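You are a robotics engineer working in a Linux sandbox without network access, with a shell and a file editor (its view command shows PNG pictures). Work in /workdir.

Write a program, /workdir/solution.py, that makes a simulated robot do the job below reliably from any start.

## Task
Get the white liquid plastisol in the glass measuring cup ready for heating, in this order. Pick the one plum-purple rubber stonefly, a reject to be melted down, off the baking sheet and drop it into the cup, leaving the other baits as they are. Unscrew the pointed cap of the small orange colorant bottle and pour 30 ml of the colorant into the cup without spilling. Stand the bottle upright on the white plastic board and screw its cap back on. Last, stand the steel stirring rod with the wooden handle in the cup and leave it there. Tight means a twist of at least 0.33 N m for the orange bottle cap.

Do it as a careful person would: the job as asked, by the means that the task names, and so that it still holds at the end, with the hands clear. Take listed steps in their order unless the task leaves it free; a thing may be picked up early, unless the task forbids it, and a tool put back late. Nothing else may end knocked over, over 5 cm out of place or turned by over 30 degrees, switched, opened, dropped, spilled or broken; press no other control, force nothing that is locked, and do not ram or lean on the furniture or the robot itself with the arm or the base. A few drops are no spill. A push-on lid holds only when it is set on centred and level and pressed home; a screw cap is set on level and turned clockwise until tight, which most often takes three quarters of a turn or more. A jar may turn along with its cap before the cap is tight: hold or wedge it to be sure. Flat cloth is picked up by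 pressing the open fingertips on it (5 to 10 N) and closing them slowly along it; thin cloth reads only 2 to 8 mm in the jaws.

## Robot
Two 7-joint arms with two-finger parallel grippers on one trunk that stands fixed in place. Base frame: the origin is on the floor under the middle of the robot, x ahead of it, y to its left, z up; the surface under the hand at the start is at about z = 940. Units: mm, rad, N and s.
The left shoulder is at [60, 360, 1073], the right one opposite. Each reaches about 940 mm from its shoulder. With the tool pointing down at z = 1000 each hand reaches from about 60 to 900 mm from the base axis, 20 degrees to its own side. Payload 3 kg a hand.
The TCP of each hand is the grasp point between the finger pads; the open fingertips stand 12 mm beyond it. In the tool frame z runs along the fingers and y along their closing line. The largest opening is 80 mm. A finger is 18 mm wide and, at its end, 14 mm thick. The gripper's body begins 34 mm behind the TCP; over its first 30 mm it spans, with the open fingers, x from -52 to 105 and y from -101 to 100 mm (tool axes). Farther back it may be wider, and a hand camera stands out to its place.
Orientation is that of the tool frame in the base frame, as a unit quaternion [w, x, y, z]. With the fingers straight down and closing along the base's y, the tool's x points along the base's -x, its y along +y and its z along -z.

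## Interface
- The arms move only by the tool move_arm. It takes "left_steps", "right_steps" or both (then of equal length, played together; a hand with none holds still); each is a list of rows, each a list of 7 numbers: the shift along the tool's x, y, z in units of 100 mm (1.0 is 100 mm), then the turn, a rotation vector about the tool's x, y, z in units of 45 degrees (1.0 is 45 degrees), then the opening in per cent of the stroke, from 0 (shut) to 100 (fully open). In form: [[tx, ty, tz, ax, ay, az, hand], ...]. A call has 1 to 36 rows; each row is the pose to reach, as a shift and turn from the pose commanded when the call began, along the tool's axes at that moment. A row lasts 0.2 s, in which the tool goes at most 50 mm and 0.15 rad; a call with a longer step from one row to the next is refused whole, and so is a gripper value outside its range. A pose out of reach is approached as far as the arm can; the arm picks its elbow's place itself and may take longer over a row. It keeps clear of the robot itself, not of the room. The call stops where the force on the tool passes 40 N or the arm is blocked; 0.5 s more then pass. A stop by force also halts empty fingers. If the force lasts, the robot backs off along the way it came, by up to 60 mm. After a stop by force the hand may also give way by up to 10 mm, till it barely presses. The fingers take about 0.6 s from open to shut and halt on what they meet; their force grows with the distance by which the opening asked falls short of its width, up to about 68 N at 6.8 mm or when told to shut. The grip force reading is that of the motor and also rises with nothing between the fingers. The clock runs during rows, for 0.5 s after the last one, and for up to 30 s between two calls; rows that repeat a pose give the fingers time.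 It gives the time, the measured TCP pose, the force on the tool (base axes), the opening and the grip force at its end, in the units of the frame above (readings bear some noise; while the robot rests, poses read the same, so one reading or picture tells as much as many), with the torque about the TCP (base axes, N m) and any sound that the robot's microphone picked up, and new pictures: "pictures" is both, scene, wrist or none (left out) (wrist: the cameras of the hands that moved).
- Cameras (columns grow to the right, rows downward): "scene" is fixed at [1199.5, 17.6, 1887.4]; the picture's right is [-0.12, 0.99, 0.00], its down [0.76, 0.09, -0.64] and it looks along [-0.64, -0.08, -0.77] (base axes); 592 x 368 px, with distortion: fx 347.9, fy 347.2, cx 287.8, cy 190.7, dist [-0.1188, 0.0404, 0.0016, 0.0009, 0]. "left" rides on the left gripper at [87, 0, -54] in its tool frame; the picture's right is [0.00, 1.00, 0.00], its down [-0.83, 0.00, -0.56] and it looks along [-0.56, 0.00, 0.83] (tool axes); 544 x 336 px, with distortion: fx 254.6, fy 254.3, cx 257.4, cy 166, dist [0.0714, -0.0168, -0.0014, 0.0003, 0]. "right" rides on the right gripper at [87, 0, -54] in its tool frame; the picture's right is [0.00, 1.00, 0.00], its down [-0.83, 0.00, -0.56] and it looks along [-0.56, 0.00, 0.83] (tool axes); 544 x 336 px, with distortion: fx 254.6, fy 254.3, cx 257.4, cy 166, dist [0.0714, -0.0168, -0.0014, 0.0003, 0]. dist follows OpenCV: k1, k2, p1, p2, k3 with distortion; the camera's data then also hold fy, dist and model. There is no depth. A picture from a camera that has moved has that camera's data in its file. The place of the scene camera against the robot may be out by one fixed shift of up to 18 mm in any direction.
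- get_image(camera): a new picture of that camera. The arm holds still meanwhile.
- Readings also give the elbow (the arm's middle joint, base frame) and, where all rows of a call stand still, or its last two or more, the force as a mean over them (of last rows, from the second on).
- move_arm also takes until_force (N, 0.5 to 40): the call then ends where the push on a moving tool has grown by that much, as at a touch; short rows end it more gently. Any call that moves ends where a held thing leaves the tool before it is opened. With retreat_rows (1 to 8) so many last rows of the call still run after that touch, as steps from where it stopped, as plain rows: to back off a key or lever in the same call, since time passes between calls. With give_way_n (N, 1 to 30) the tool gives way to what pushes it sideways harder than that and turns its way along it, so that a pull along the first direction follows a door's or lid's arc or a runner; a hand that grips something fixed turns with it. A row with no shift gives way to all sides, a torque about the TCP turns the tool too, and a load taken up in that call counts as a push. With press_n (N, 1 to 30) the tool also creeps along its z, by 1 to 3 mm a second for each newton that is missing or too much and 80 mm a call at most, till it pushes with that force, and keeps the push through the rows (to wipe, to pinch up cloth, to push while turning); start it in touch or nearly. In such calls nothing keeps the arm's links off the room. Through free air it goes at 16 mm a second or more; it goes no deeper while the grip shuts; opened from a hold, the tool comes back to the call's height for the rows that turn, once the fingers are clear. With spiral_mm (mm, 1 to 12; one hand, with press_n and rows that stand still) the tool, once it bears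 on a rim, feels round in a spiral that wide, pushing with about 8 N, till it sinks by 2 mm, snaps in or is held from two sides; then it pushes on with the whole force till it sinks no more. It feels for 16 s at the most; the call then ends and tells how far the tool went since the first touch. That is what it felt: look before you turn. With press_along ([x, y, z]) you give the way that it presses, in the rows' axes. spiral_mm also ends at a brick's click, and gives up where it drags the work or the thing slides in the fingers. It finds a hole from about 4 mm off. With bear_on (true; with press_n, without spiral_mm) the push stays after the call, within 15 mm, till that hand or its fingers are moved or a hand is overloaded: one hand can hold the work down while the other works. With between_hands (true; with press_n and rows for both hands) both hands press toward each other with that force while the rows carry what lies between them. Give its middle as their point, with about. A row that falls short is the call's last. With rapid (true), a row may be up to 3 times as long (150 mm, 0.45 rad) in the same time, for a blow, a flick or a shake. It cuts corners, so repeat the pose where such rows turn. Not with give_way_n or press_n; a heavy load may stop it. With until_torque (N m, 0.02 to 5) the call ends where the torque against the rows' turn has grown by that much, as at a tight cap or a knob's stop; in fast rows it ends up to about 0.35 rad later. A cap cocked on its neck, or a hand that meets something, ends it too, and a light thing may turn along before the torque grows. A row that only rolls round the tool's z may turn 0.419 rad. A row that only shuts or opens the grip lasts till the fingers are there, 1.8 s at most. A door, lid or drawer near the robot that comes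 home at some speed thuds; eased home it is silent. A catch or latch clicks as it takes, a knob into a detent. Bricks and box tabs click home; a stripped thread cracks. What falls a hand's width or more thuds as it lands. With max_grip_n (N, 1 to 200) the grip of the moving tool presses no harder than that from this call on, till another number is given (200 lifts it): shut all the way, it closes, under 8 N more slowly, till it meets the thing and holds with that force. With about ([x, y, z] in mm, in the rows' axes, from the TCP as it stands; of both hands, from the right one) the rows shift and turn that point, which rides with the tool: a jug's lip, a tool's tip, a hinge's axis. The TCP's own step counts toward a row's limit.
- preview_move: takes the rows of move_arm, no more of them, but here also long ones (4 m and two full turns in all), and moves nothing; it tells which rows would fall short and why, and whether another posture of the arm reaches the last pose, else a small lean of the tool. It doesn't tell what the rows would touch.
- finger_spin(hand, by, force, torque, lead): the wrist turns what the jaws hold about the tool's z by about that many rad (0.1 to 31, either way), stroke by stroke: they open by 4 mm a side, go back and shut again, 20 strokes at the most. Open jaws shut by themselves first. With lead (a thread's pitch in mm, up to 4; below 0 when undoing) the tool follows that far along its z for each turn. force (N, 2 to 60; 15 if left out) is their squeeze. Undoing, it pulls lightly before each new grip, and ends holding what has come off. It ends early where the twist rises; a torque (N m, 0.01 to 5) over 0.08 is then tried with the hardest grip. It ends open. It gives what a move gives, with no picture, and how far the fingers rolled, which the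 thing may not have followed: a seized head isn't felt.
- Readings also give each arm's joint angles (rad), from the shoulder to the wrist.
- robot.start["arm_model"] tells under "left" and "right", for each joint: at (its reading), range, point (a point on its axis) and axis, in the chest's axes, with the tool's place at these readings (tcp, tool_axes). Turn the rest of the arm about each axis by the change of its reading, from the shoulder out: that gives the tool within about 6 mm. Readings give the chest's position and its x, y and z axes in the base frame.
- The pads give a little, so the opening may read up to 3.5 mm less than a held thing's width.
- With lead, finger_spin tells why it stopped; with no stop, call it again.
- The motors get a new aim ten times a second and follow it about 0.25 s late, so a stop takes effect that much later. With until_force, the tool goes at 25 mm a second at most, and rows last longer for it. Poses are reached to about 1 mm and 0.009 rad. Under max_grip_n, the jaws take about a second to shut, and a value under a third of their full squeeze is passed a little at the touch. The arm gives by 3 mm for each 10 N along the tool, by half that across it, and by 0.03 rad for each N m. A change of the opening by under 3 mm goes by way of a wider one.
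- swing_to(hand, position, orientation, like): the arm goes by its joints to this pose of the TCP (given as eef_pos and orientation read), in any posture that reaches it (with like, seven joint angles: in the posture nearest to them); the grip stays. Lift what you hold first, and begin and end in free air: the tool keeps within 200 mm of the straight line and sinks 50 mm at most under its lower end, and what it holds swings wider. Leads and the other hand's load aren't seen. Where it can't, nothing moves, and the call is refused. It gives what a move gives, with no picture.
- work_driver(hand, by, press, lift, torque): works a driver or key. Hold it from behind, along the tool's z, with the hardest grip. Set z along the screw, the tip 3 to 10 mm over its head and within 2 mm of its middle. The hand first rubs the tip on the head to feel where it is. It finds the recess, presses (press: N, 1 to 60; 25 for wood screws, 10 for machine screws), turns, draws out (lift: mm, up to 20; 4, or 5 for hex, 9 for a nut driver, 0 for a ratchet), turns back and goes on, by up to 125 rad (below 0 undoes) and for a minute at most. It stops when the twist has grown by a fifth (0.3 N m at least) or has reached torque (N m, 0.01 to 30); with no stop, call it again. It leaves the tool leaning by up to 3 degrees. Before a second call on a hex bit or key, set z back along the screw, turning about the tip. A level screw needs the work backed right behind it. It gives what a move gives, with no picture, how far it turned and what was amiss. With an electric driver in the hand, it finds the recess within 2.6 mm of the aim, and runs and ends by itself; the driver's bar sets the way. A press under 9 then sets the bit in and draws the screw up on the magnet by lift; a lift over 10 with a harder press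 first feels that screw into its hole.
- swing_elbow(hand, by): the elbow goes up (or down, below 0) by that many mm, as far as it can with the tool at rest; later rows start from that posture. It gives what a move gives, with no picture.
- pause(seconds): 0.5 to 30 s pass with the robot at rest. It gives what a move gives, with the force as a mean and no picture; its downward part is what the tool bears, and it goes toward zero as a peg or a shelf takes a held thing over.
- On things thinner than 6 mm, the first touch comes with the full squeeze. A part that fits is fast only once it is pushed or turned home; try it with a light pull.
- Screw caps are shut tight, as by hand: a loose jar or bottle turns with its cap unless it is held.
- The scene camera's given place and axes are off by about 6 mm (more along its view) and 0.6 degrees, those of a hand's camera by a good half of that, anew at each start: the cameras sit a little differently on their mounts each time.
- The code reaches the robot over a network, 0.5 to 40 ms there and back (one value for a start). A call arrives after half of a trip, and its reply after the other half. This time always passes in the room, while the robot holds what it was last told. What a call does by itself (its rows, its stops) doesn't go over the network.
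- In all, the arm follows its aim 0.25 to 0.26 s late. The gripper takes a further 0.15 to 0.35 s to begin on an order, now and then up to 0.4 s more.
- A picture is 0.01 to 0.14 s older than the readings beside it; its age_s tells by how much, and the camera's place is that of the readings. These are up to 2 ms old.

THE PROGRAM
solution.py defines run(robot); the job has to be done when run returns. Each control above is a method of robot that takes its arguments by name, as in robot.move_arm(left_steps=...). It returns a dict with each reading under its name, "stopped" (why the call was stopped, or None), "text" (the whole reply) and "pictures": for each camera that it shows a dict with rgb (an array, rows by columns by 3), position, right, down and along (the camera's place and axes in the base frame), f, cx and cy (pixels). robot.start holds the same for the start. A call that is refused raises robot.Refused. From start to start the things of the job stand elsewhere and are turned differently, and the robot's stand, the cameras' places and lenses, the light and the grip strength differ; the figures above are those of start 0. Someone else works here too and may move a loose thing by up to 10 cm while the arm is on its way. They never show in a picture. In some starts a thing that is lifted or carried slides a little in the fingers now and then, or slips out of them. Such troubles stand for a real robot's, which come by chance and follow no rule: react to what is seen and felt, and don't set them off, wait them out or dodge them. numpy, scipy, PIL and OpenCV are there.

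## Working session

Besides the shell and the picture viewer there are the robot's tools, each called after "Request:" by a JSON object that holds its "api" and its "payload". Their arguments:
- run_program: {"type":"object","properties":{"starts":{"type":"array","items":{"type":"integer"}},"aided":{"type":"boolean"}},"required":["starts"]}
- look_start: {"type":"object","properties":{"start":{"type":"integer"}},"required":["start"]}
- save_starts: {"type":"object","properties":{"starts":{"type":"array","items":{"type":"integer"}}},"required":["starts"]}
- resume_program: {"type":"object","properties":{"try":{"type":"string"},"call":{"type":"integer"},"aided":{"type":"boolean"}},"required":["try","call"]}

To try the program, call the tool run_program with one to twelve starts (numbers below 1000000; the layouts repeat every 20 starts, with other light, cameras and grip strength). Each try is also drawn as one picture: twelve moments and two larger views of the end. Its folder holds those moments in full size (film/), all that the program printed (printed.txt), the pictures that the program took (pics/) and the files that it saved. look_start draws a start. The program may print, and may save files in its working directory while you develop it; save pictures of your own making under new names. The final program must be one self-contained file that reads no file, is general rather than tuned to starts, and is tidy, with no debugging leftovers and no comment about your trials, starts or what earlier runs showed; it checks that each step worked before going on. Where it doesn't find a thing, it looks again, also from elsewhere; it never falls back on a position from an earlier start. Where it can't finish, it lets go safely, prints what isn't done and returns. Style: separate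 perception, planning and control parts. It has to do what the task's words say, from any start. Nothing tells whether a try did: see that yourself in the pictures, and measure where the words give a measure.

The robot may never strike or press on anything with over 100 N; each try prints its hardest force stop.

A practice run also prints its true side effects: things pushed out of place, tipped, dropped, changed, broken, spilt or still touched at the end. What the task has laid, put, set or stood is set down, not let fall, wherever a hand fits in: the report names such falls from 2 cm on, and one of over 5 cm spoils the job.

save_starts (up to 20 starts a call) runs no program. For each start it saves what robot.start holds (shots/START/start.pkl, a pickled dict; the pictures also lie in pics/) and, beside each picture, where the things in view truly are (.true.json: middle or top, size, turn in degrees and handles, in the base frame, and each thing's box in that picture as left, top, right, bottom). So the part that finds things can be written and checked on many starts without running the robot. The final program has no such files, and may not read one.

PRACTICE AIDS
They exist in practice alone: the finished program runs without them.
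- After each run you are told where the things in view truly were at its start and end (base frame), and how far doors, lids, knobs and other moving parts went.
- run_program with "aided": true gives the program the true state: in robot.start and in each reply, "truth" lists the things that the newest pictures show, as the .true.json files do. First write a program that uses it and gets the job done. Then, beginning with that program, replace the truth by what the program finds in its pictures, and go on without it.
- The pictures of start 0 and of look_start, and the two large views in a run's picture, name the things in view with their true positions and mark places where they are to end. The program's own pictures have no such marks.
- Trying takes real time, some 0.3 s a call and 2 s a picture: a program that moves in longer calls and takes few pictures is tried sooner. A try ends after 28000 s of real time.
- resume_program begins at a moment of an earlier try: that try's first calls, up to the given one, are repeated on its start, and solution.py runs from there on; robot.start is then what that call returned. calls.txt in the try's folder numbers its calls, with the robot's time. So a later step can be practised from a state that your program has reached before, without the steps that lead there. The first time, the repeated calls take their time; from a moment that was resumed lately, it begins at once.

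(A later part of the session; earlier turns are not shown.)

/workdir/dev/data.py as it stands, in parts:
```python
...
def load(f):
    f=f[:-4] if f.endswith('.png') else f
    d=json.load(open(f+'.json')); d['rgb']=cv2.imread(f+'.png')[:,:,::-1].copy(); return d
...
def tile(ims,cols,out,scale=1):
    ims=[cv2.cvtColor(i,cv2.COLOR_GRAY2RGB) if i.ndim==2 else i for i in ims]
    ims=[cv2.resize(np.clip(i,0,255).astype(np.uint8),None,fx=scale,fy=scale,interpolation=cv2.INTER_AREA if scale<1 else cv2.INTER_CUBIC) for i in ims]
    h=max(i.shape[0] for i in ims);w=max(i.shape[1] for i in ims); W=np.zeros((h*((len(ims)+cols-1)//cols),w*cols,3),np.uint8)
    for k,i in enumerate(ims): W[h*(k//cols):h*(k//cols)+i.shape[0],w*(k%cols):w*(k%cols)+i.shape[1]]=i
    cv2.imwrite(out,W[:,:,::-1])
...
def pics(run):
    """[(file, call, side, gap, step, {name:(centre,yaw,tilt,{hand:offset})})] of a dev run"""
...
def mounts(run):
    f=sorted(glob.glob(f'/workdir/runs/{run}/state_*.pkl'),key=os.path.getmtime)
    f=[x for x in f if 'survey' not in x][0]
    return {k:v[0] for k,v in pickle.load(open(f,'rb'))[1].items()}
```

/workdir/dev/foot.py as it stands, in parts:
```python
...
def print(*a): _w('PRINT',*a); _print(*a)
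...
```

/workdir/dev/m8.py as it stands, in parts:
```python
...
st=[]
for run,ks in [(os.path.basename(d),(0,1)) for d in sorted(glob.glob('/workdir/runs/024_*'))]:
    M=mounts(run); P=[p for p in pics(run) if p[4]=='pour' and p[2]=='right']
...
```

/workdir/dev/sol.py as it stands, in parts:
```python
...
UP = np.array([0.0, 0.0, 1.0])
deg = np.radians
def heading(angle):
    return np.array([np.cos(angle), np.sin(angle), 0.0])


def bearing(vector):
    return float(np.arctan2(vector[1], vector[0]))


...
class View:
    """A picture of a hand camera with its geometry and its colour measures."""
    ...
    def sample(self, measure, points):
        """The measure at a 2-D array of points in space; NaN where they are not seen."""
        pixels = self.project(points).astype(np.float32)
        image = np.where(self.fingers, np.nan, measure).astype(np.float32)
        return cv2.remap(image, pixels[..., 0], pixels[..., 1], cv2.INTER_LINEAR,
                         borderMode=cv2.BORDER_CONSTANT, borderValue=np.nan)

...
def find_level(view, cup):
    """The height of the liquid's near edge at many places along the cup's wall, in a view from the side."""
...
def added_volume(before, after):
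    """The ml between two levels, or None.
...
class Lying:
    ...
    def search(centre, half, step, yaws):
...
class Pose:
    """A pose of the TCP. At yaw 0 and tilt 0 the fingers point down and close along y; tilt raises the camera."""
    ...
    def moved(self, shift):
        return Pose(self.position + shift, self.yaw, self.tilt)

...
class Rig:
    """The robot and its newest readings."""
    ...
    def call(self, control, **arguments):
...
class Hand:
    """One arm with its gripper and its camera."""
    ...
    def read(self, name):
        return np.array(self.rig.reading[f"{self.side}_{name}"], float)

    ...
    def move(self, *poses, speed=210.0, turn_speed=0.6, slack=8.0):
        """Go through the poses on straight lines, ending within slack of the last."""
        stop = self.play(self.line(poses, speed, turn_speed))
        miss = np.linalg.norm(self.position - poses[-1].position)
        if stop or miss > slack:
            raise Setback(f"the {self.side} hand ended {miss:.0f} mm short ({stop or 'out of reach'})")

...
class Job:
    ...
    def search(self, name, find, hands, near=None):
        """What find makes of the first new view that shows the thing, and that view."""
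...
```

View /workdir/runs/028_start219/film.png

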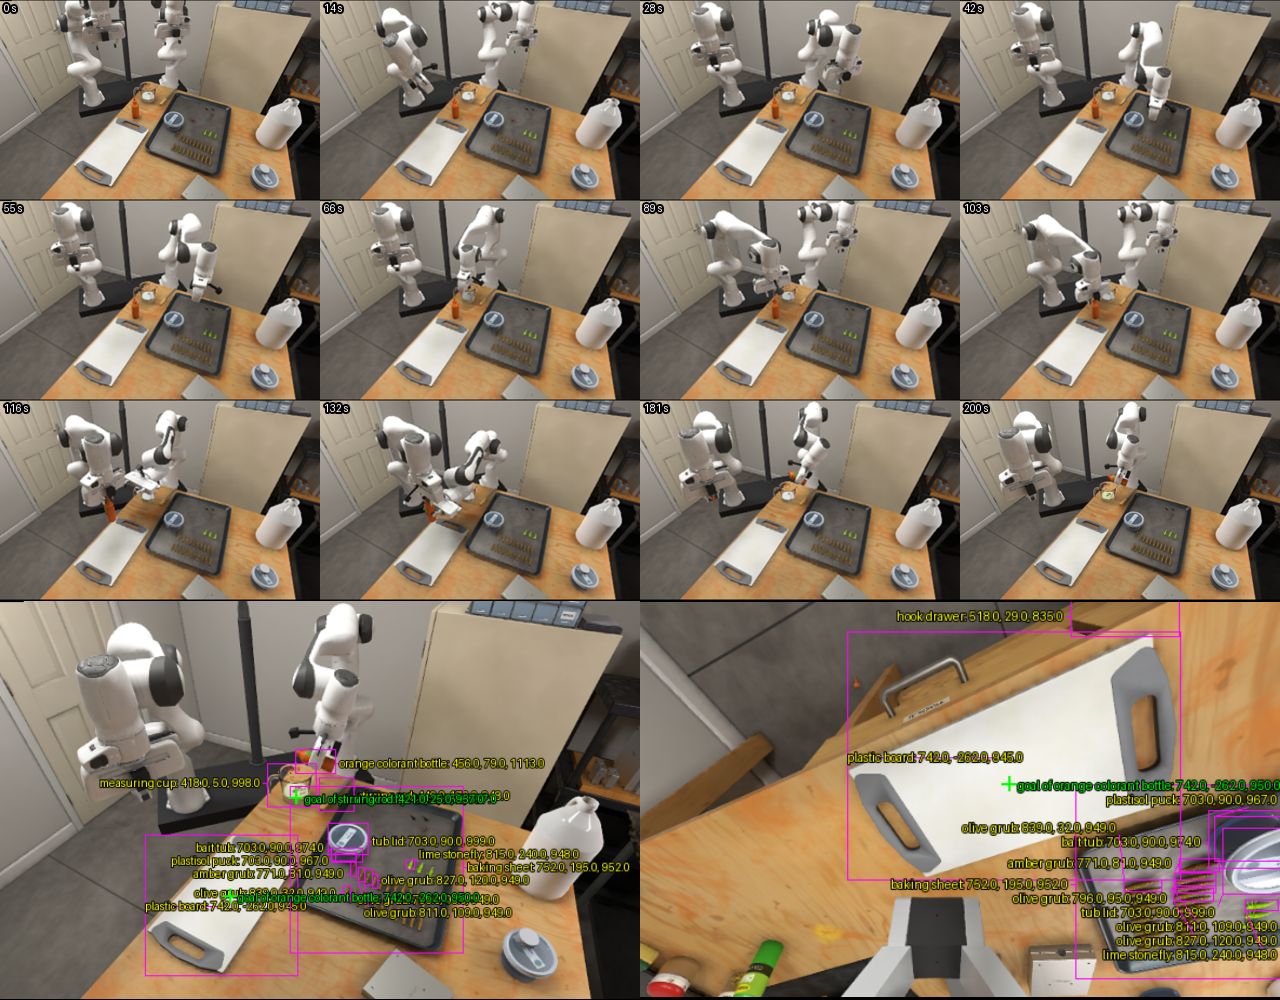

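```bash
cd /workdir && sed -n 78,96p runs/028_start219/calls.txt | cut -c1-330; ls runs/028_start219/film runs/028_start219/pics | head -60; grep -l "left the tool" runs/*/log.txt; grep -h -B2 -A3 "left the tool" runs/024*/log.txt | cut -c1-260
```

```text
78 131.6 s move_arm
79 166.7 s finger_spin
80 168.1 s move_arm
81 172.0 s move_arm
82 174.8 s move_arm
83 174.8 s get_image
84 180.9 s move_arm
85 182.7 s move_arm
86 183.6 s move_arm
87 184.6 s move_arm
88 184.6 s get_image
89 188.9 s move_arm
90 189.8 s move_arm
91 193.8 s move_arm
92 193.8 s get_image
93 197.3 s move_arm
94 199.9 s pause
95 199.9 s get_image
runs/028_start219/film:
00_0s.png
01_14s.png
02_28s.png
03_42s.png
04_55s.png
05_66s.png
06_89s.png
07_103s.png
08_116s.png
09_132s.png
10_181s.png
11_200s.png

runs/028_start219/pics:
000_left.json
000_left.png
000_right.json
000_right.png
000_scene.json
000_scene.png
003_right.json
003_right.png
006_right.json
006_right.png
008_right.json
008_right.png
011_right.json
011_right.png
016_left.json
016_left.png
018_left.json
018_left.png
021_left.json
021_left.png
023_left.json
023_left.png
026_left.json
026_left.png
031_left.json
031_left.png
040_left.json
040_left.png
044_left.json
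044_left.png
048_left.json
048_left.png
054_left.json
054_left.png
059_right.json
059_right.png
065_right.json
065_right.png
069_right.json
069_right.png
103_left.json
103_left.png
109_left.json
109_left.png
114_left.json
runs/023_start120/log.txt
runs/024_start146/log.txt
runs/024_start147/log.txt
runs/024_start148/log.txt
runs/024_start151/log.txt
runs/028_start210/log.txt
runs/028_start215/log.txt
runs/028_start219/log.txt
[172 481s 1158]   clearest_rod_grip [-42, 0.0, -0.14]
[178 494s 1179]   feel left False [ 514.8 -136.7  955.4] to end [-0.32 -0.34  0.4 ] F [0.4 0.7 0.1]
[179 497s 1184]   ! move_arm ['stopped in row 1 (left hand): the held thing left the tool; the commanded pose is now the measured one']
[179 497s 1184]   grip left (0.0, 8.0) 17.8
[180 498s 1185]   grip left (0.0,) 16.8
[183 502s 1197]   pic left gap 16.8 fly [386  23 950] y44 t0 | cup [406  34 998] y-154 t0 | bottle [ 657 -222 1014] y-119 t0 | rod [ 472  109 1203] y44 t33 l[-80.   -0.   18.2] | cap [ 657 -222 1091] y-33 t0
--
[151 454s 1217]   grip left (0.0, 8.0) 17.5
[152 456s 1220]   grip left (0.0,) 17.1
[153 457s 1224]   ! move_arm ['stopped in row 7 (left hand): the held thing left the tool; the commanded pose is now the measured one']
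[153 457s 1224] PRINT Trying again: the left hand ended 89 mm short (stopped in row 7 (left hand): the held thing left the tool; the commanded pose is now the measured one).
[156 460s 1231]   pic left gap 0.0 fly [469 105 950] y60 t0 | cup [482  98 998] y109 t0 | bottle [ 720 -216 1014] y-100 t0 | rod [366 180 948] y48 t0 | cap [ 720 -216 1091] y-3 t0
[156 460s 1231]   find_cup [array([474.44, 117.03, 940.  ]), 1.78]
[156 460s 1231]   find_cup_handle 5.03
--
[165 481s 1269]   grip left (0.0, 8.0) 17.6
[166 482s 1273]   grip left (0.0,) 16.9
[167 484s 1276]   ! move_arm ['stopped in row 7 (left hand): the held thing left the tool; the commanded pose is now the measured one']
[167 484s 1276] PRINT Trying again: the left hand ended 81 mm short (stopped in row 7 (left hand): the held thing left the tool; the commanded pose is now the measured one).
[170 487s 1282]   pic left gap 0.0 fly [469 105 950] y60 t0 | cup [482  98 998] y109 t0 | bottle [ 720 -216 1014] y-100 t0 | rod [365 179 948] y47 t0 | cap [ 720 -216 1091] y-3 t0
[170 487s 1282]   find_cup [array([474.44, 117.03, 940.  ]), 1.78]
[170 487s 1282]   find_cup_handle 5.03
--
[139 429s 983]   clearest_rod_grip [-42, 0.0, -0.14]
[145 445s 1008]   feel left False [354.1 167.5 954.6] to end [ 1.02 -0.54 -0.4 ] F [0.  0.  0.8]
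[146 449s 1015]   ! move_arm ['stopped in row 1 (left hand): the held thing left the tool; the commanded pose is now the measured one']
[146 449s 1015]   grip left (0.0, 8.0) 17.8
[147 451s 1017]   grip left (0.0,) 16.9
[150 455s 1031]   pic left gap 16.9 fly [397 -37 950] y41 t0 | cup [419 -43 998] y144 t0 | bottle [ 699 -218 1014] y29 t0 | rod [ 369 -142 1206] y-109 t33 l[-77.1   0.2  17.2] | cap [ 699 -218 1091] y77 t0
--
[57 98s 162]   feel right False [ 379.7  -41.3 1071.6] to end [-0.85 -0.31  0.6 ] F [0.1 0.1 0.5]
[58 100s 164]   grip right (0.0,) 22.5
[59 102s 168]   ! move_arm ['stopped in row 7 (right hand): the held thing left the tool; the commanded pose is now the measured one']
[59 102s 168] PRINT Trying again: the right hand ended 1 mm short (stopped in row 7 (right hand): the held thing left the tool; the commanded pose is now the measured one).
[62 109s 177]   pic right gap 48.1 fly [392  92 950] y52 t0 | cup [416 110 998] y-142 t0 | bottle [ 379  -35 1003] y119 t0 | rod [388 251 948] y39 t0 | cap [ 379  -35 1080] y119 t0 r[-1.6 -6.1 46.6]
[62 109s 177]   find_bottle [378.68 -35.6  940.  ]
[65 116s 190]   pic right gap 48.1 fly [392  92 950] y52 t0 | cup [416 110 998] y-142 t0 | bottle [ 379  -35 1003] y119 t0 | rod [388 251 948] y39 t0 | cap [ 379  -35 1080] y119 t0 r[-0.6 -0.  47.5]
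```

```bash
cd /workdir && cat runs/028_start207/log.txt | cut -c1-220 | sed -n 1,60p; ls runs/028_start207/pics
```

```text
[0 0s 0] === step survey
[3 3s 7]   pic right gap 0.0 
[5 7s 13]   pic right gap 0.0 
[7 11s 19]   pic right gap 0.0 
[9 14s 25]   pic right gap 0.0 
[9 14s 26]   find_mount_error [ 2.47  1.31 -5.07 -0.01 -0.01 -0.  ]
[13 20s 37]   pic left gap 0.0 
[15 23s 43]   pic left gap 0.0 
[17 26s 50]   pic left gap 0.0 
[19 30s 56]   pic left gap 0.0 
[19 30s 58]   find_mount_error [-1.03  1.64 -8.98  0.   -0.   -0.01]
[19 30s 58]   find_tub [735.71 125.05 940.  ]
[19 30s 58]   find_board Lying(point=array([ 777.92, -226.23,  951.  ]), yaw=np.float64(2.356194490192345))
[19 30s 58]   find_bottle [589.45 -66.04 940.  ]
[19 30s 58]   find_cup [array([473.88, 114.36, 940.  ]), 1.22]
[19 30s 58]   find_cup [array([671.49, -10.83, 940.  ]), 0.55]
[19 30s 59]   find_cup [array([475.05, 116.66, 940.  ]), 1.55]
[19 30s 59]   find_cup [array([474.32, 118.09, 940.  ]), 1.34]
[21 34s 65]   pic left gap 0.0 
[21 34s 66]   find_cup [array([475.55, 117.16, 940.  ]), 1.84]
[21 34s 66]   find_cup_handle 5.03
[21 34s 66] === step drop_fly
[21 34s 66]   find_fly Lying(point=array([741.63, 255.87, 948.  ]), yaw=-2.4824993495704635)
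[22 35s 68]   grip left (26.0,) 26.1
[25 39s 76]   pic left gap 26.1 
[25 39s 76]   find_fly Lying(point=array([734.75, 238.92, 948.  ]), yaw=-2.439781283759788)
[29 44s 86]   pic left gap 26.1 
[29 44s 86]   find_fly Lying(point=array([697.69, 173.18, 948.  ]), yaw=0.8072864551883023)
[29 44s 86] PRINT Trying again: there is no room to grip the stonefly.
[31 47s 91]   grip left (26.0,) 26.1
[31 47s 91] PRINT Trying again: there is no room to grip the stonefly.
[32 48s 93]   grip left (26.0,) 26.1
[32 48s 93] PRINT Trying again: there is no room to grip the stonefly.
[33 48s 94]   grip left (26.0,) 26.1
[33 48s 94] PRINT Trying again: there is no room to grip the stonefly.
[34 49s 95]   grip left (26.0,) 26.1
[34 49s 95] PRINT Trying again: there is no room to grip the stonefly.
[35 50s 96]   grip left (26.0,) 26.1
[36 50s 98]   grip right (0.0, 4.0) 0.0
[37 52s 99]   grip right (6.0,) 6.1
[38 53s 102]   grip right (48.0,) 47.6
[40 58s 110] PRINT Not done: dropping the stonefly into the cup; unscrewing the cap; pouring the colorant; standing the bottle on the board; screwing the cap on; standing the rod in the cup. Reason: there is no room to g
000_left.json
000_left.png
000_right.json
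000_right.png
000_scene.json
000_scene.png
003_right.json
003_right.png
006_right.json
006_right.png
008_right.json
008_right.png
011_right.json
011_right.png
016_left.json
016_left.png
018_left.json
018_left.png
021_left.json
021_left.png
023_left.json
023_left.png
026_left.json
026_left.png
031_left.json
031_left.png
035_left.json
035_left.png
```

```bash
cd /workdir && python3 -c "
from PIL import Image
a=[Image.open('runs/028_start207/pics/%s_left.png'%n) for n in ('031','035')]
im=Image.new('RGB',(1088,336)); im.paste(a[0],(0,0)); im.paste(a[1],(544,0)); im.resize((1632,504),Image.LANCZOS).save('/tmp/a.png')"; for r in 023_start120 024_start146 024_start148 028_start210 028_start215; do echo $r; grep -B2 -A3 "left the tool" runs/$r/log.txt | cut -c1-200; done; grep -l "left the tool" runs/*/printed.txt; grep -h "heard" runs/*/log.txt | cut -c1-150 | sort | uniq -c | sort -rn | head -20
```

```text
023_start120
[139 431s 1372]   clearest_rod_grip [-42, 0.0, -0.14]
[144 443s 1427]   feel left False [315.7  51.9 953.8] to end [ 0.36  0.04 -1.2 ] F [0.  0.1 0.3]
[145 446s 1442]   ! move_arm ['stopped in row 1 (left hand): the held thing left the tool; the commanded pose is now the measured one']
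[145 446s 1442]   grip left (0.0, 8.0) 17.5
[146 448s 1448]   grip left (0.0,) 17.1
[149 452s 1470]   pic left gap 17.1 fly [450 -69 950] y44 t60 | cup [469 -47 998] y-126 t0 | bottle [ 736 -247 1014] y144 t0 | rod [ 543   18 1203] y43 t35 l[-77.5  -0.3  20. ] | cap [ 736 -247 1091] 
024_start146
[172 481s 1158]   clearest_rod_grip [-42, 0.0, -0.14]
[178 494s 1179]   feel left False [ 514.8 -136.7  955.4] to end [-0.32 -0.34  0.4 ] F [0.4 0.7 0.1]
[179 497s 1184]   ! move_arm ['stopped in row 1 (left hand): the held thing left the tool; the commanded pose is now the measured one']
[179 497s 1184]   grip left (0.0, 8.0) 17.8
[180 498s 1185]   grip left (0.0,) 16.8
[183 502s 1197]   pic left gap 16.8 fly [386  23 950] y44 t0 | cup [406  34 998] y-154 t0 | bottle [ 657 -222 1014] y-119 t0 | rod [ 472  109 1203] y44 t33 l[-80.   -0.   18.2] | cap [ 657 -222 1091] 
024_start148
[139 429s 983]   clearest_rod_grip [-42, 0.0, -0.14]
[145 445s 1008]   feel left False [354.1 167.5 954.6] to end [ 1.02 -0.54 -0.4 ] F [0.  0.  0.8]
[146 449s 1015]   ! move_arm ['stopped in row 1 (left hand): the held thing left the tool; the commanded pose is now the measured one']
[146 449s 1015]   grip left (0.0, 8.0) 17.8
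[147 451s 1017]   grip left (0.0,) 16.9
[150 455s 1031]   pic left gap 16.9 fly [397 -37 950] y41 t0 | cup [419 -43 998] y144 t0 | bottle [ 699 -218 1014] y29 t0 | rod [ 369 -142 1206] y-109 t33 l[-77.1   0.2  17.2] | cap [ 699 -218 1091] y
028_start210
[108 222s 967]   grip left (0.0, 4.0) 42.9
[109 224s 970]   grip left (48.9,) 48.7
[111 227s 979]   ! move_arm ['stopped in row 1 (left hand): the held thing left the tool; the commanded pose is now the measured one']
[111 227s 979]   grip left (0.0, 6.0) 42.5
[112 228s 983]   grip left (0.0,) 42.0
[113 228s 984]   pic left gap 42.0 
028_start215
[113 244s 914]   grip left (0.0, 4.0) 42.7
[114 245s 917]   grip left (48.7,) 48.7
[116 248s 927]   ! move_arm ['stopped in row 1 (left hand): the held thing left the tool; the commanded pose is now the measured one']
[116 248s 927]   grip left (0.0, 6.0) 43.9
[117 249s 931]   grip left (0.0,) 42.5
[118 249s 932]   pic left gap 42.5 
runs/024_start147/printed.txt
runs/024_start151/printed.txt
      1 [94 262s 603] screw ['heard: thud, thud, thud, thud', 'fingers rolled: 13.998', 'strokes: 6'] [ -3.1   2.3 135.6]
      1 [94 262s 603]   ! finger_spin ['heard: thud, thud, thud, thud', 'fingers rolled: 13.998', 'strokes: 6']
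      1 [92 247s 548]   ! finger_spin ['heard: thud', 'fingers rolled: 4.363', 'strokes: 5', 'stopped: the twist at the wrist rose to the torque asked for']
      1 [92 235s 464]   ! finger_spin ['heard: thud', 'fingers rolled: 3.84', 'strokes: 2', 'stopped: the grip shut on nothing']
      1 [89 189s 493]   ! move_arm ['heard: thud, thud', 'stopped in row 17 (right hand): the held thing left the tool; the commanded pose is now the measured
      1 [101 274s 673]   ! move_arm ['heard: thud']
```

View /tmp/a.png

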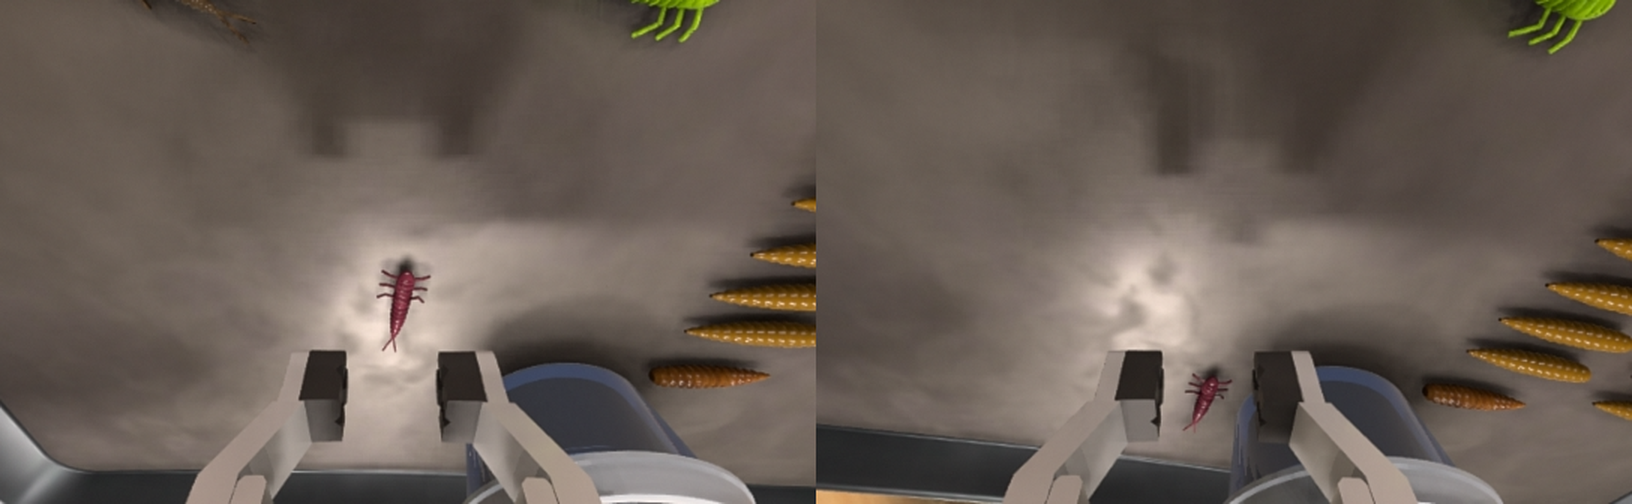

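```bash
cd /workdir && cat > solution.py <<'EOF'
import sys, pickle, numpy as np
exec(open('/workdir/dev/sol.py').read())
def run(robot):
    rig=Rig.__new__(Rig); rig.robot=robot
    d,hands,reading,n=pickle.load(open('/workdir/runs/028_start219/state_pour.pkl','rb'))
    rig.reading={**reading,**robot.start}
    R=Hand(rig,'right'); R.opening=0.0; R.near_yaw=deg(20)
    def show():
        r=rig.call('get_image',camera='right')
        for t in r.get('truth',[]):
            if 'cap' in t['name']: print(R.position, R.gap, ((np.array(t['centre'])-R.position)@R.axes).round(1), t['tilt'])
    show()
    g=Pose(np.array([502.8,-71.22,1057.67]),2.2689,-0.61087)
    try: R.move(g.moved(110*UP),slack=20.)
    except Setback as s: print(s)
    print(rig.reading['text'][:1500])
    show()
    rig.call('get_image',camera='scene')
EOF
```

```text
(no output)
```

Request:
{"api": "resume_program", "payload": {"try": "028_start219", "call": 88, "aided": true}}

```text
start 219: the program ran to its end; ended at 190 s after 4 calls; force stops 0; side effects: dropper orange tipped; dropper orange is still touched; dropper orange/cap is still touched; picture: runs/029_start219/film.png
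truly, at the start (base frame, mm): plum stonefly middle [704.0, 218.0, 947.0], turned 37.0 degrees; measuring cup middle [418.0, 5.0, 998.0], turned 82.0 degrees; orange colorant bottle middle [558.0, -97.0, 1003.0], turned -94.0 degrees; white board top [742.0, -262.0, 950.0], turned -45.0 degrees; stirring rod middle [440.0, 170.0, 948.0], turned 128.0 degrees; orange bottle cap middle [558.0, -97.0, 1080.0], turned -94.0 degrees; tub lid middle [703.0, 90.0, 999.0], turned -45.0 degrees
truly, at the end (base frame, mm): measuring cup middle [418.0, 5.0, 998.0], turned 82.0 degrees; orange colorant bottle middle [453.0, 77.0, 1111.0], turned -168.0 degrees; white board top [742.0, -262.0, 950.0], turned -45.0 degrees; stirring rod middle [440.0, 170.0, 948.0], turned 128.0 degrees; orange bottle cap middle [504.0, -75.0, 1175.0], turned -81.0 degrees; tub lid middle [703.0, 90.0, 999.0], turned -45.0 degrees; plastisol puck middle [703.0, 90.0, 967.0], turned -45.0 degrees; bait tub middle [703.0, 90.0, 974.0], turned -45.0 degrees; amber grub middle [771.0, 81.0, 949.0]; baking sheet middle [752.0, 195.0, 952.0], turned -43.0 degrees; black stonefly middle [640.0, 356.0, 947.0], turned 10.0 degrees; olive grub middle [796.0, 95.0, 949.0], turned -43.0 degrees; plastic board middle [742.0, -262.0, 945.0], turned -45.0 degrees; olive grub middle [811.0, 109.0, 949.0], turned -43.0 degrees; black stonefly middle [659.0, 393.0, 947.0], turned 5.0 degrees; olive grub middle [827.0, 120.0, 949.0], turned -43.0 degrees
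truly, parts that move: hook drawer slides from 0 (shut) to 300 (open) mm: 0 at the start, 0 to 0 on the way, 0 at the end; tool drawer slides from 0 (shut) to 300 (open) mm: 0 at the start, 0 to 0 on the way, 0 at the end
[ 653.3 -387.1 1243.4] 22.8 [ -0.5  -0.2 -10.6] 1
clock: 189.8
left_eef_pos: [457.3, 83.6, 1107.4]
left_orientation: [-0.112, -0.475, 0.87, -0.066]
left_contact_force: [-0.3, -0.1, -1.2]
left_moment: [0.0, -0.01, -0.02]
left_finger_gap: 41.9
left_gripper_force: 67.3
left_joint angles: [0.145, -0.229, 0.349, 2.22, 0.367, 1.176, 1.335]
left_elbow: [61.0, 332.4, 1400.3]
right_eef_pos: [501.4, -71.7, 1168.5]
right_orientation: [-0.126, 0.864, -0.403, -0.274]
right_contact_force: [0.5, 0.4, -1.0]
right_moment: [-0.01, 0.0, -0.03]
right_finger_gap: 22.8
right_gripper_force: 65.8
right_joint angles: [0.148, -0.016, 0.218, 1.876, 0.578, 1.518, -2.004]
right_elbow: [132.0, -332.8, 1388.2]
right joints allow a turn about the tool's z of: [4.014, -1.571]
chest position: [0.1, 0.1, 1073.0]
chest axes: [[1.0, 0.0001, 0.0], [-0.0001, 1.0, 0.0], [0.0, 0.0, 1.0]]
[ 501.4  -71.7 1168.5] 22.8 [-0.3  0.2 -7.7] 36
```

```bash
cd /workdir && ls runs | tail -5 && wc -l src/*.py solution.py && grep -n "tighten_cap" src/p4_job.py && for r in runs/024_start1*; do echo $r; grep -h "pic right" $r/log.txt | grep -o "cap \[[^|]* r\[[^]]*\]" | sed 's/.* r\[/[/' | tr '\n' ' '; echo; done
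```

```text
028_start215
028_start216
028_start217
028_start219
029_start219
   59 src/p0_head.py
  491 src/p1_see.py
  348 src/p2_plan.py
  191 src/p3_hand.py
  550 src/p4_job.py
   18 solution.py
 1657 total
414:        self.tighten_cap(Pose(at_height((right.position + self.bottle) / 2, self.bottle[2] + CAP_GRIP + 2.5), over.yaw))
416:    def tighten_cap(self, on_cap):
runs/024_start141
[-1.2  5.1 47.4] [-0.6  1.3 46.1] [ 0.8 -0.3 -7.9] [ 0.6 -0.2 -7.9] 
runs/024_start142
[ 2.2  2.3 46.9] [-0.   2.3 46.4] [ 0.7 -0.8 -7.9] [ 1.3 -0.3 -8.3] 
runs/024_start143
[-0.1  1.9 46.8] [ 2.   2.9 47.6] [ -0.5  -0.8 -10.5] [ -0.4  -0.9 -10.7] 
runs/024_start145
[-0.6 -1.8 47.7] [-0.3  0.3 47.1] [-0.3 -0.  -7.6] [-0.4  0.1 -7.5] 
runs/024_start146
[ 1.  -0.3 46.7] [-0.8 -1.6 47.8] [ 0.1  0.1 -9.6] [ 0.2 -0.1 -9.6] 
runs/024_start147
[-0.1  3.  47.6] [ 0.3  2.2 47. ] [ 0.6 -0.6 -7. ] [ 0.7 -0.6 -6.9] 
runs/024_start148
[-0.8  0.1 46.6] [-0.9  0.1 47.1] [-2.  -0.1 -6.3] [-1.9 -0.2 -6.3] 
runs/024_start151
[ 1.1 -1.5 47.8] [-1.   1.3 46.5] [-1.6 -6.1 46.6] [-0.6 -0.  47.5] [  0.6  -0.  -10.5] [  0.6   0.  -10.7] 
runs/024_start152
[-4.   0.3 46.3] [ 0.1 -0.8 46.3] [ 0.3  0.2 -8.5] [ 0.4  0.3 -8.5] 
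runs/024_start154
[ 0.5 -0.7 46.6] [-0.1  2.2 47.1] [-0.3  0.2 -9. ] [-0.2  0.3 -9. ] 
runs/024_start158
[-0.  -1.4 44.1] [-2.4 -0.8 46.5] [ 0.3 -0.3 -8.4] [ 0.4 -0.4 -8.5] 
runs/024_start159
[ 1.5  1.2 45.2] [ 1.7  2.9 47.1] [-0.7  0.4 -9.1] [-1.1  0.2 -9.9] 
```

```bash
cd /workdir && cat dev/data.py && cat runs/029_start219/calls.txt | tail -6 && ls runs/029_start219/pics
```

```text
import json,glob,os,numpy as np,cv2
def load(f):
    f=f[:-4] if f.endswith('.png') else f
    d=json.load(open(f+'.json')); d['rgb']=cv2.imread(f+'.png')[:,:,::-1].copy(); return d
def layout(s):
    T={}
    for c in ['scene','left','right']:
        for t in json.load(open(f'/workdir/shots/{s%20}/pics/000_{c}.true.json'))['things']: T[t['name']]=t
    return T
def u(a): a=np.radians(a); return np.array([np.cos(a),np.sin(a)])
def cupc(T): t=T['measuring cup']; return np.array(t['centre'][:2])+21.7*u(t["yaw"])
SURV=[21,23,25,28,31,33]
def surv(s):
    f=sorted(glob.glob(f'/workdir/runs/008_start{s}/pics/*.png')); L=[x for x in f if 'left' in x]; R=[x for x in f if 'right' in x]
    return dict(cl=L[1],cr=R[1],sheet=L[2],board=R[2],fly=L[3],b0=R[3],b1=R[4],cup=L[4],rod=L[5])
def tile(ims,cols,out,scale=1):
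    ims=[cv2.cvtColor(i,cv2.COLOR_GRAY2RGB) if i.ndim==2 else i for i in ims]
    ims=[cv2.resize(np.clip(i,0,255).astype(np.uint8),None,fx=scale,fy=scale,interpolation=cv2.INTER_AREA if scale<1 else cv2.INTER_CUBIC) for i in ims]
    h=max(i.shape[0] for i in ims);w=max(i.shape[1] for i in ims); W=np.zeros((h*((len(ims)+cols-1)//cols),w*cols,3),np.uint8)
    for k,i in enumerate(ims): W[h*(k//cols):h*(k//cols)+i.shape[0],w*(k%cols):w*(k%cols)+i.shape[1]]=i
    cv2.imwrite(out,W[:,:,::-1])
S2=[22,24,26,27,32,33]
def surv2(s):
    f=sorted(glob.glob(f'/workdir/runs/011_start{s}/pics/*.png')); return [x for x in f if 'left' in x],[x for x in f if 'right' in x]
def tool_of(p):
    import sol
    u_,_,v=np.linalg.svd(np.column_stack([p['right'],p['down'],p['along']])); u2,_,v2=np.linalg.svd(sol.CAMERA_AXES_IN_TOOL)
    R=u_@v@(u2@v2).T; return np.array(p['position'])-R@sol.CAMERA_IN_TOOL,R
class Dbg:
    def __init__(s): s.ims=[]
    def __call__(s,*a):
        if hasattr(a[0],'rgb'):
            v,rays,res,out=a; im=cv2.resize(np.clip(v.rgb,0,255).astype(np.uint8),None,fx=2,fy=2); px=v.project(v.origin+rays*100)
            for p in out: im[int(p[1]*2+1),int(p[0]*2+1)]=(255,255,0)
            for p,r in zip(px,res): cv2.circle(im,(int(p[0]*2+1),int(p[1]*2+1)),1,(0,255,255) if abs(r)<1.2 else (255,0,255),-1)
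            s.ims.append(im)
        else: print(' ',*a,end=' ')
import re,pickle
def pics(run):
    """[(file, call, side, gap, step, {name:(centre,yaw,tilt,{hand:offset})})] of a dev run"""
    files=[f for f in sorted(glob.glob(f'/workdir/runs/{run}/pics/*.png')) if not os.path.basename(f).startswith('000')]
    out=[];step=None
    for l in open(f'/workdir/runs/{run}/log.txt'):
        if '=== step' in l: step=l.split()[-1]
        m=re.match(r'\[(\d+) .*?\]\s+pic (\w+) gap ([\d.-]+) ?(.*)',l)
        if not m: continue
        T={}
        for e in m.group(4).split(' | '):
            k=re.match(r'(\w+) \[(.*?)\] y(-?\d+) t(-?\d+)(.*)',e)
            if k: T[k.group(1)]=(np.array(k.group(2).split(),float),int(k.group(3)),int(k.group(4)),{h:np.array(v.split(),float) for h,v in re.findall(r'([lr])\[(.*?)\]',k.group(5))})
        out.append([int(m.group(1)),m.group(2),float(m.group(3)),step,T])
    assert len(files)==len(out),(len(files),len(out))
    return [(f,*o) for f,o in zip(files,out)]
def mounts(run):
    f=sorted(glob.glob(f'/workdir/runs/{run}/state_*.pkl'),key=os.path.getmtime)
    f=[x for x in f if 'survey' not in x][0]
    return {k:v[0] for k,v in pickle.load(open(f,'rb'))[1].items()}
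87 185.5 s move_arm
88 185.6 s get_image
89 185.6 s get_image
90 189.8 s move_arm
91 189.8 s get_image
92 189.9 s get_image
110_left.json
110_left.png
111_right.json
111_right.png
113_right.json
113_right.png
114_scene.json
114_scene.png
```

```bash
cd /workdir && cat > dev/n1.py <<'EOF'
import sys; sys.path.insert(0,'/workdir/dev')
import sol,numpy as np
from sol import *
from data import *
np.set_printoptions(precision=1,suppress=True,linewidth=250)
st=[]
for s in sys.argv[1:]:
    run='028_start'+s
    M=mounts(run); P=[p for p in pics(run) if p[4]=='pour' and p[2]=='right']
    c=pickle.load(open(f'/workdir/runs/{run}/state_pour.pkl','rb'))[0]['cup']; E=[]
    for p in P:
        v=View(load(p[0]),p[3],M['right']); E.append(find_level(v,c))
        H=np.arange(28,54,0.1); sides=np.array([heading(bearing(v.origin-c)+a) for a in deg(np.arange(-50,51,.4))])
        G=c+H[:,None]*UP+(41.5+.13*(H-37))[:,None]*sides[:,None]
        im=np.nan_to_num(np.stack([v.sample(v.rgb[...,k],G) for k in range(3)],-1)).transpose(1,0,2)[::-1].copy()
        for i,e in enumerate(E[-1]):
            if 28<e<53.9: im[int((53.9-e)/0.1),min(5*i,im.shape[1]-1)]=(0,0,255)
        st.append(im)
    print(s,len(P),np.array([added_volume(E[0],e) or np.nan for e in E[1:]]),np.array([np.median(e) for e in E]))
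tile(st,5,'/tmp/a.png',1.0)
EOF
OMP_NUM_THREADS=1 python3 dev/n1.py 213 215 216 209 205 | cat; OMP_NUM_THREADS=1 python3 dev/n1.py 200 203 204 210 217
```

```text
213 5 [21.2 32.8 40.5 42.1] [34.4 38.2 40.3 41.7 41.9]
215 5 [21.1 30.8 39.  40.3] [35.4 39.4 41.  42.2 42.4]
216 5 [19.8 29.8 38.  39.5] [37.  40.6 42.5 43.8 44. ]
209 5 [21.  30.3 39.1 40.6] [34.  37.8 39.5 41.  41.3]
205 5 [22.8 32.7 42.1 43. ] [36.3 40.5 42.1 43.9 44.1]
200 5 [20.8 31.7 41.  42.7] [34.6 38.3 40.5 41.9 42.2]
203 5 [19.2 28.8 37.6 39.4] [39.2 42.6 44.3 45.9 46.2]
204 5 [21.4 33.5 40.6 42. ] [36.5 40.2 42.3 43.7 43.9]
210 5 [23.7 34.  34.5 34.5] [36.5 40.6 42.7 42.6 42.6]
217 5 [21.2 31.8 31.9 31.2] [34.5 38.4 40.2 40.3 40.2]
```

View /tmp/a.png

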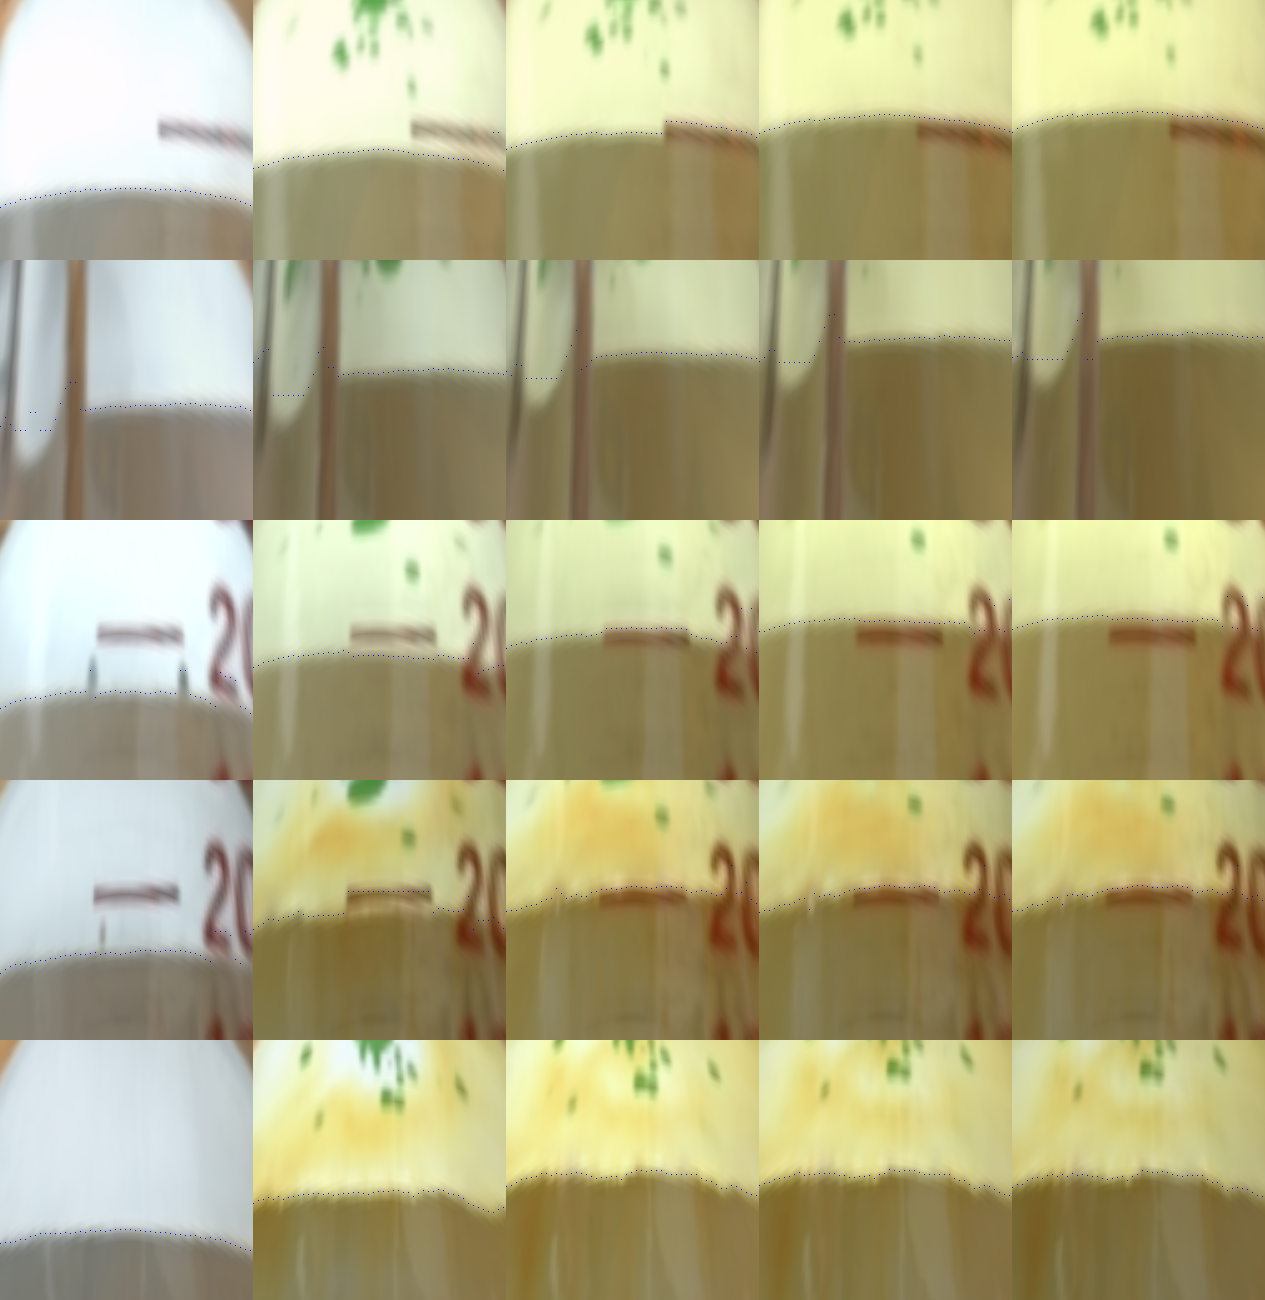

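```bash
cd /workdir && cat > dev/n2.py <<'EOF'
import sys; sys.path.insert(0,'/workdir/dev')
from data import *
ims=[]
for s in ['200','210','217']:
    run='028_start'+s
    P=[p for p in pics(run) if p[4]=='pour' and p[2]=='right']
    for p in (P[0],P[1],P[2],P[4]):
        ims.append(load(p[0])['rgb'][0:250,150:370])
tile(ims,4,'/tmp/a.png',1.7)
EOF
python3 dev/n2.py; for s in 200 210 217; do grep -A22 "step pour" runs/028_start$s/log.txt | grep -v "pic\|find_" | cut -c1-170; done
```

```text
[74 159s 396] === step pour
[82 175s 473]   plan_gauge Pose(position=array([ 474.02, -159.09, 1057.67]), yaw=np.float64(1.7453292519943293), tilt=np.float64(-0.6108652381980153))
[92 189s 598] POUR 20 dur 3.70 median rise ml 21.3 base [-57.93   0.62   0.51] axis [1. 0. 0.]
[95 194s 679] POUR 10 dur 2.80 median rise ml 32.5 base [-57.93   0.62   0.51] axis [1. 0. 0.]
[98 200s 755] POUR 10 dur 2.80 median rise ml 40.9 base [-57.93   0.62   0.51] axis [1. 0. 0.]
[101 204s 805] POUR 5 dur 2.50 median rise ml 42.6 base [-57.93   0.62   0.51] axis [1. 0. 0.]
[104 215s 849] === step stand_bottle
[77 161s 391] === step pour
[83 176s 468]   plan_gauge Pose(position=array([ 443.07,  -79.03, 1057.67]), yaw=np.float64(1.7453292519943295), tilt=np.float64(-0.6108652381980153))
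[91 188s 642] POUR 20 dur 3.60 median rise ml 25.2 base [-56.84   0.75   0.2 ] axis [1. 0. 0.]
[94 194s 773] POUR 10 dur 2.90 median rise ml 34.7 base [-56.84   0.75   0.2 ] axis [1. 0. 0.]
[97 199s 839] POUR 10 dur 2.80 median rise ml 34.7 base [-56.84   0.75   0.2 ] axis [1. 0. 0.]
[100 204s 888] POUR 5 dur 2.50 median rise ml 35.3 base [-56.84   0.75   0.2 ] axis [1. 0. 0.]
[103 214s 938] === step stand_bottle
[76 165s 390] === step pour
[84 181s 460]   plan_gauge Pose(position=array([ 435.23, -127.6 , 1057.67]), yaw=np.float64(1.7453292519943298), tilt=np.float64(-0.6108652381980153))
[94 195s 661] POUR 20 dur 3.60 median rise ml 21.8 base [-57.12   1.29  -1.44] axis [1. 0. 0.]
[97 201s 798] POUR 10 dur 2.80 median rise ml 32.5 base [-57.12   1.29  -1.44] axis [1. 0. 0.]
[100 206s 862] POUR 10 dur 2.80 median rise ml 33.0 base [-57.12   1.29  -1.44] axis [1. 0. 0.]
[103 211s 908] POUR 5 dur 2.40 median rise ml 31.9 base [-57.12   1.29  -1.44] axis [1. 0. 0.]
[106 221s 951] === step stand_bottle
```

View /tmp/a.png

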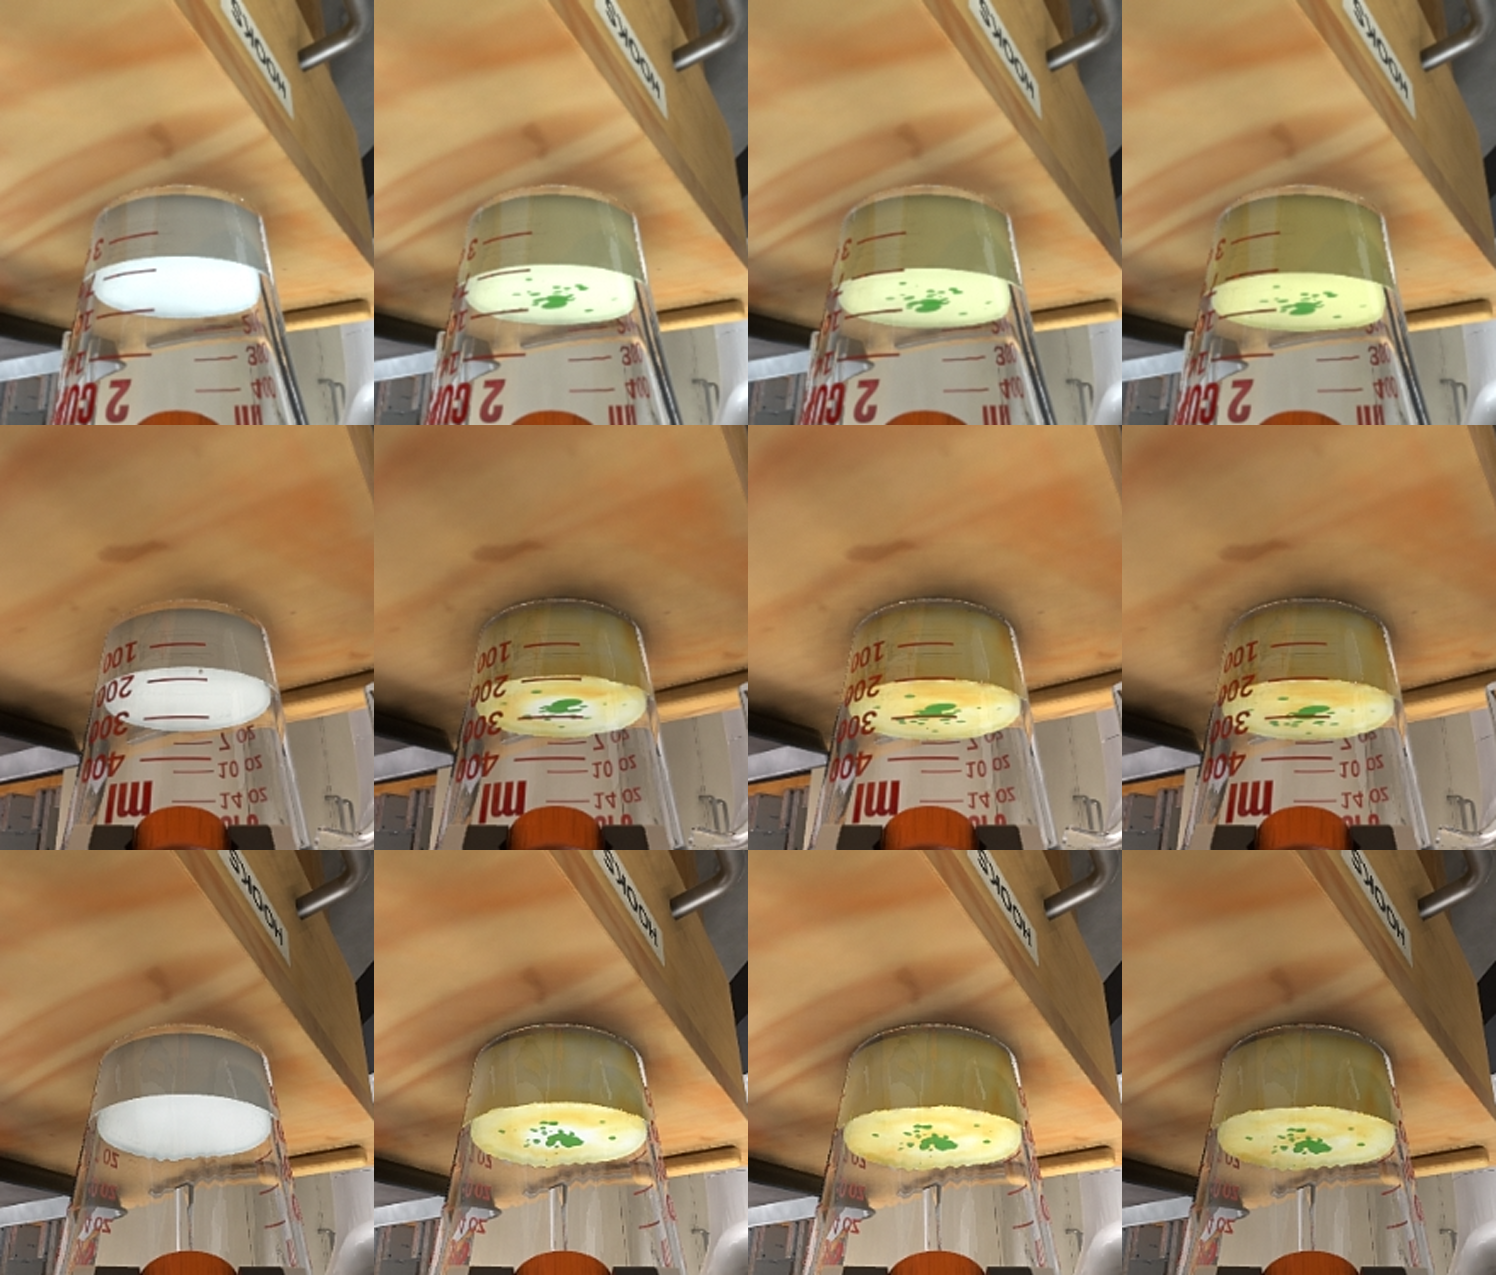

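```bash
cd /workdir && cat > dev/n3.py <<'EOF'
import sys; sys.path.insert(0,'/workdir/dev')
from data import *
ims=[]
for d in sorted(glob.glob('/workdir/runs/025_*'))+sorted(glob.glob('/workdir/runs/024_*')):
    F=[f for f in sorted(glob.glob(d+'/pics/*right.png')) if abs(load(f)['along'][2]+0.36)<0.06 and load(f)['position'][2]<1070]
    if len(F)<2: continue
    txt=open(d+'/printed.txt').read(); m=re.search(r'risen by \D*([\d.]+)',txt)
    im=np.ascontiguousarray(cv2.resize(load(F[1])['rgb'][110:210,185:335],None,fx=2,fy=2,interpolation=cv2.INTER_CUBIC)[::-1,::-1])
    cv2.putText(im,d[-3:]+' '+(m.group(1) if m else '?'),(4,190),0,0.7,(0,0,255),2); ims.append(im)
tile(ims,5,'/tmp/a.png')
EOF
python3 dev/n3.py
```

```text
(no output)
```

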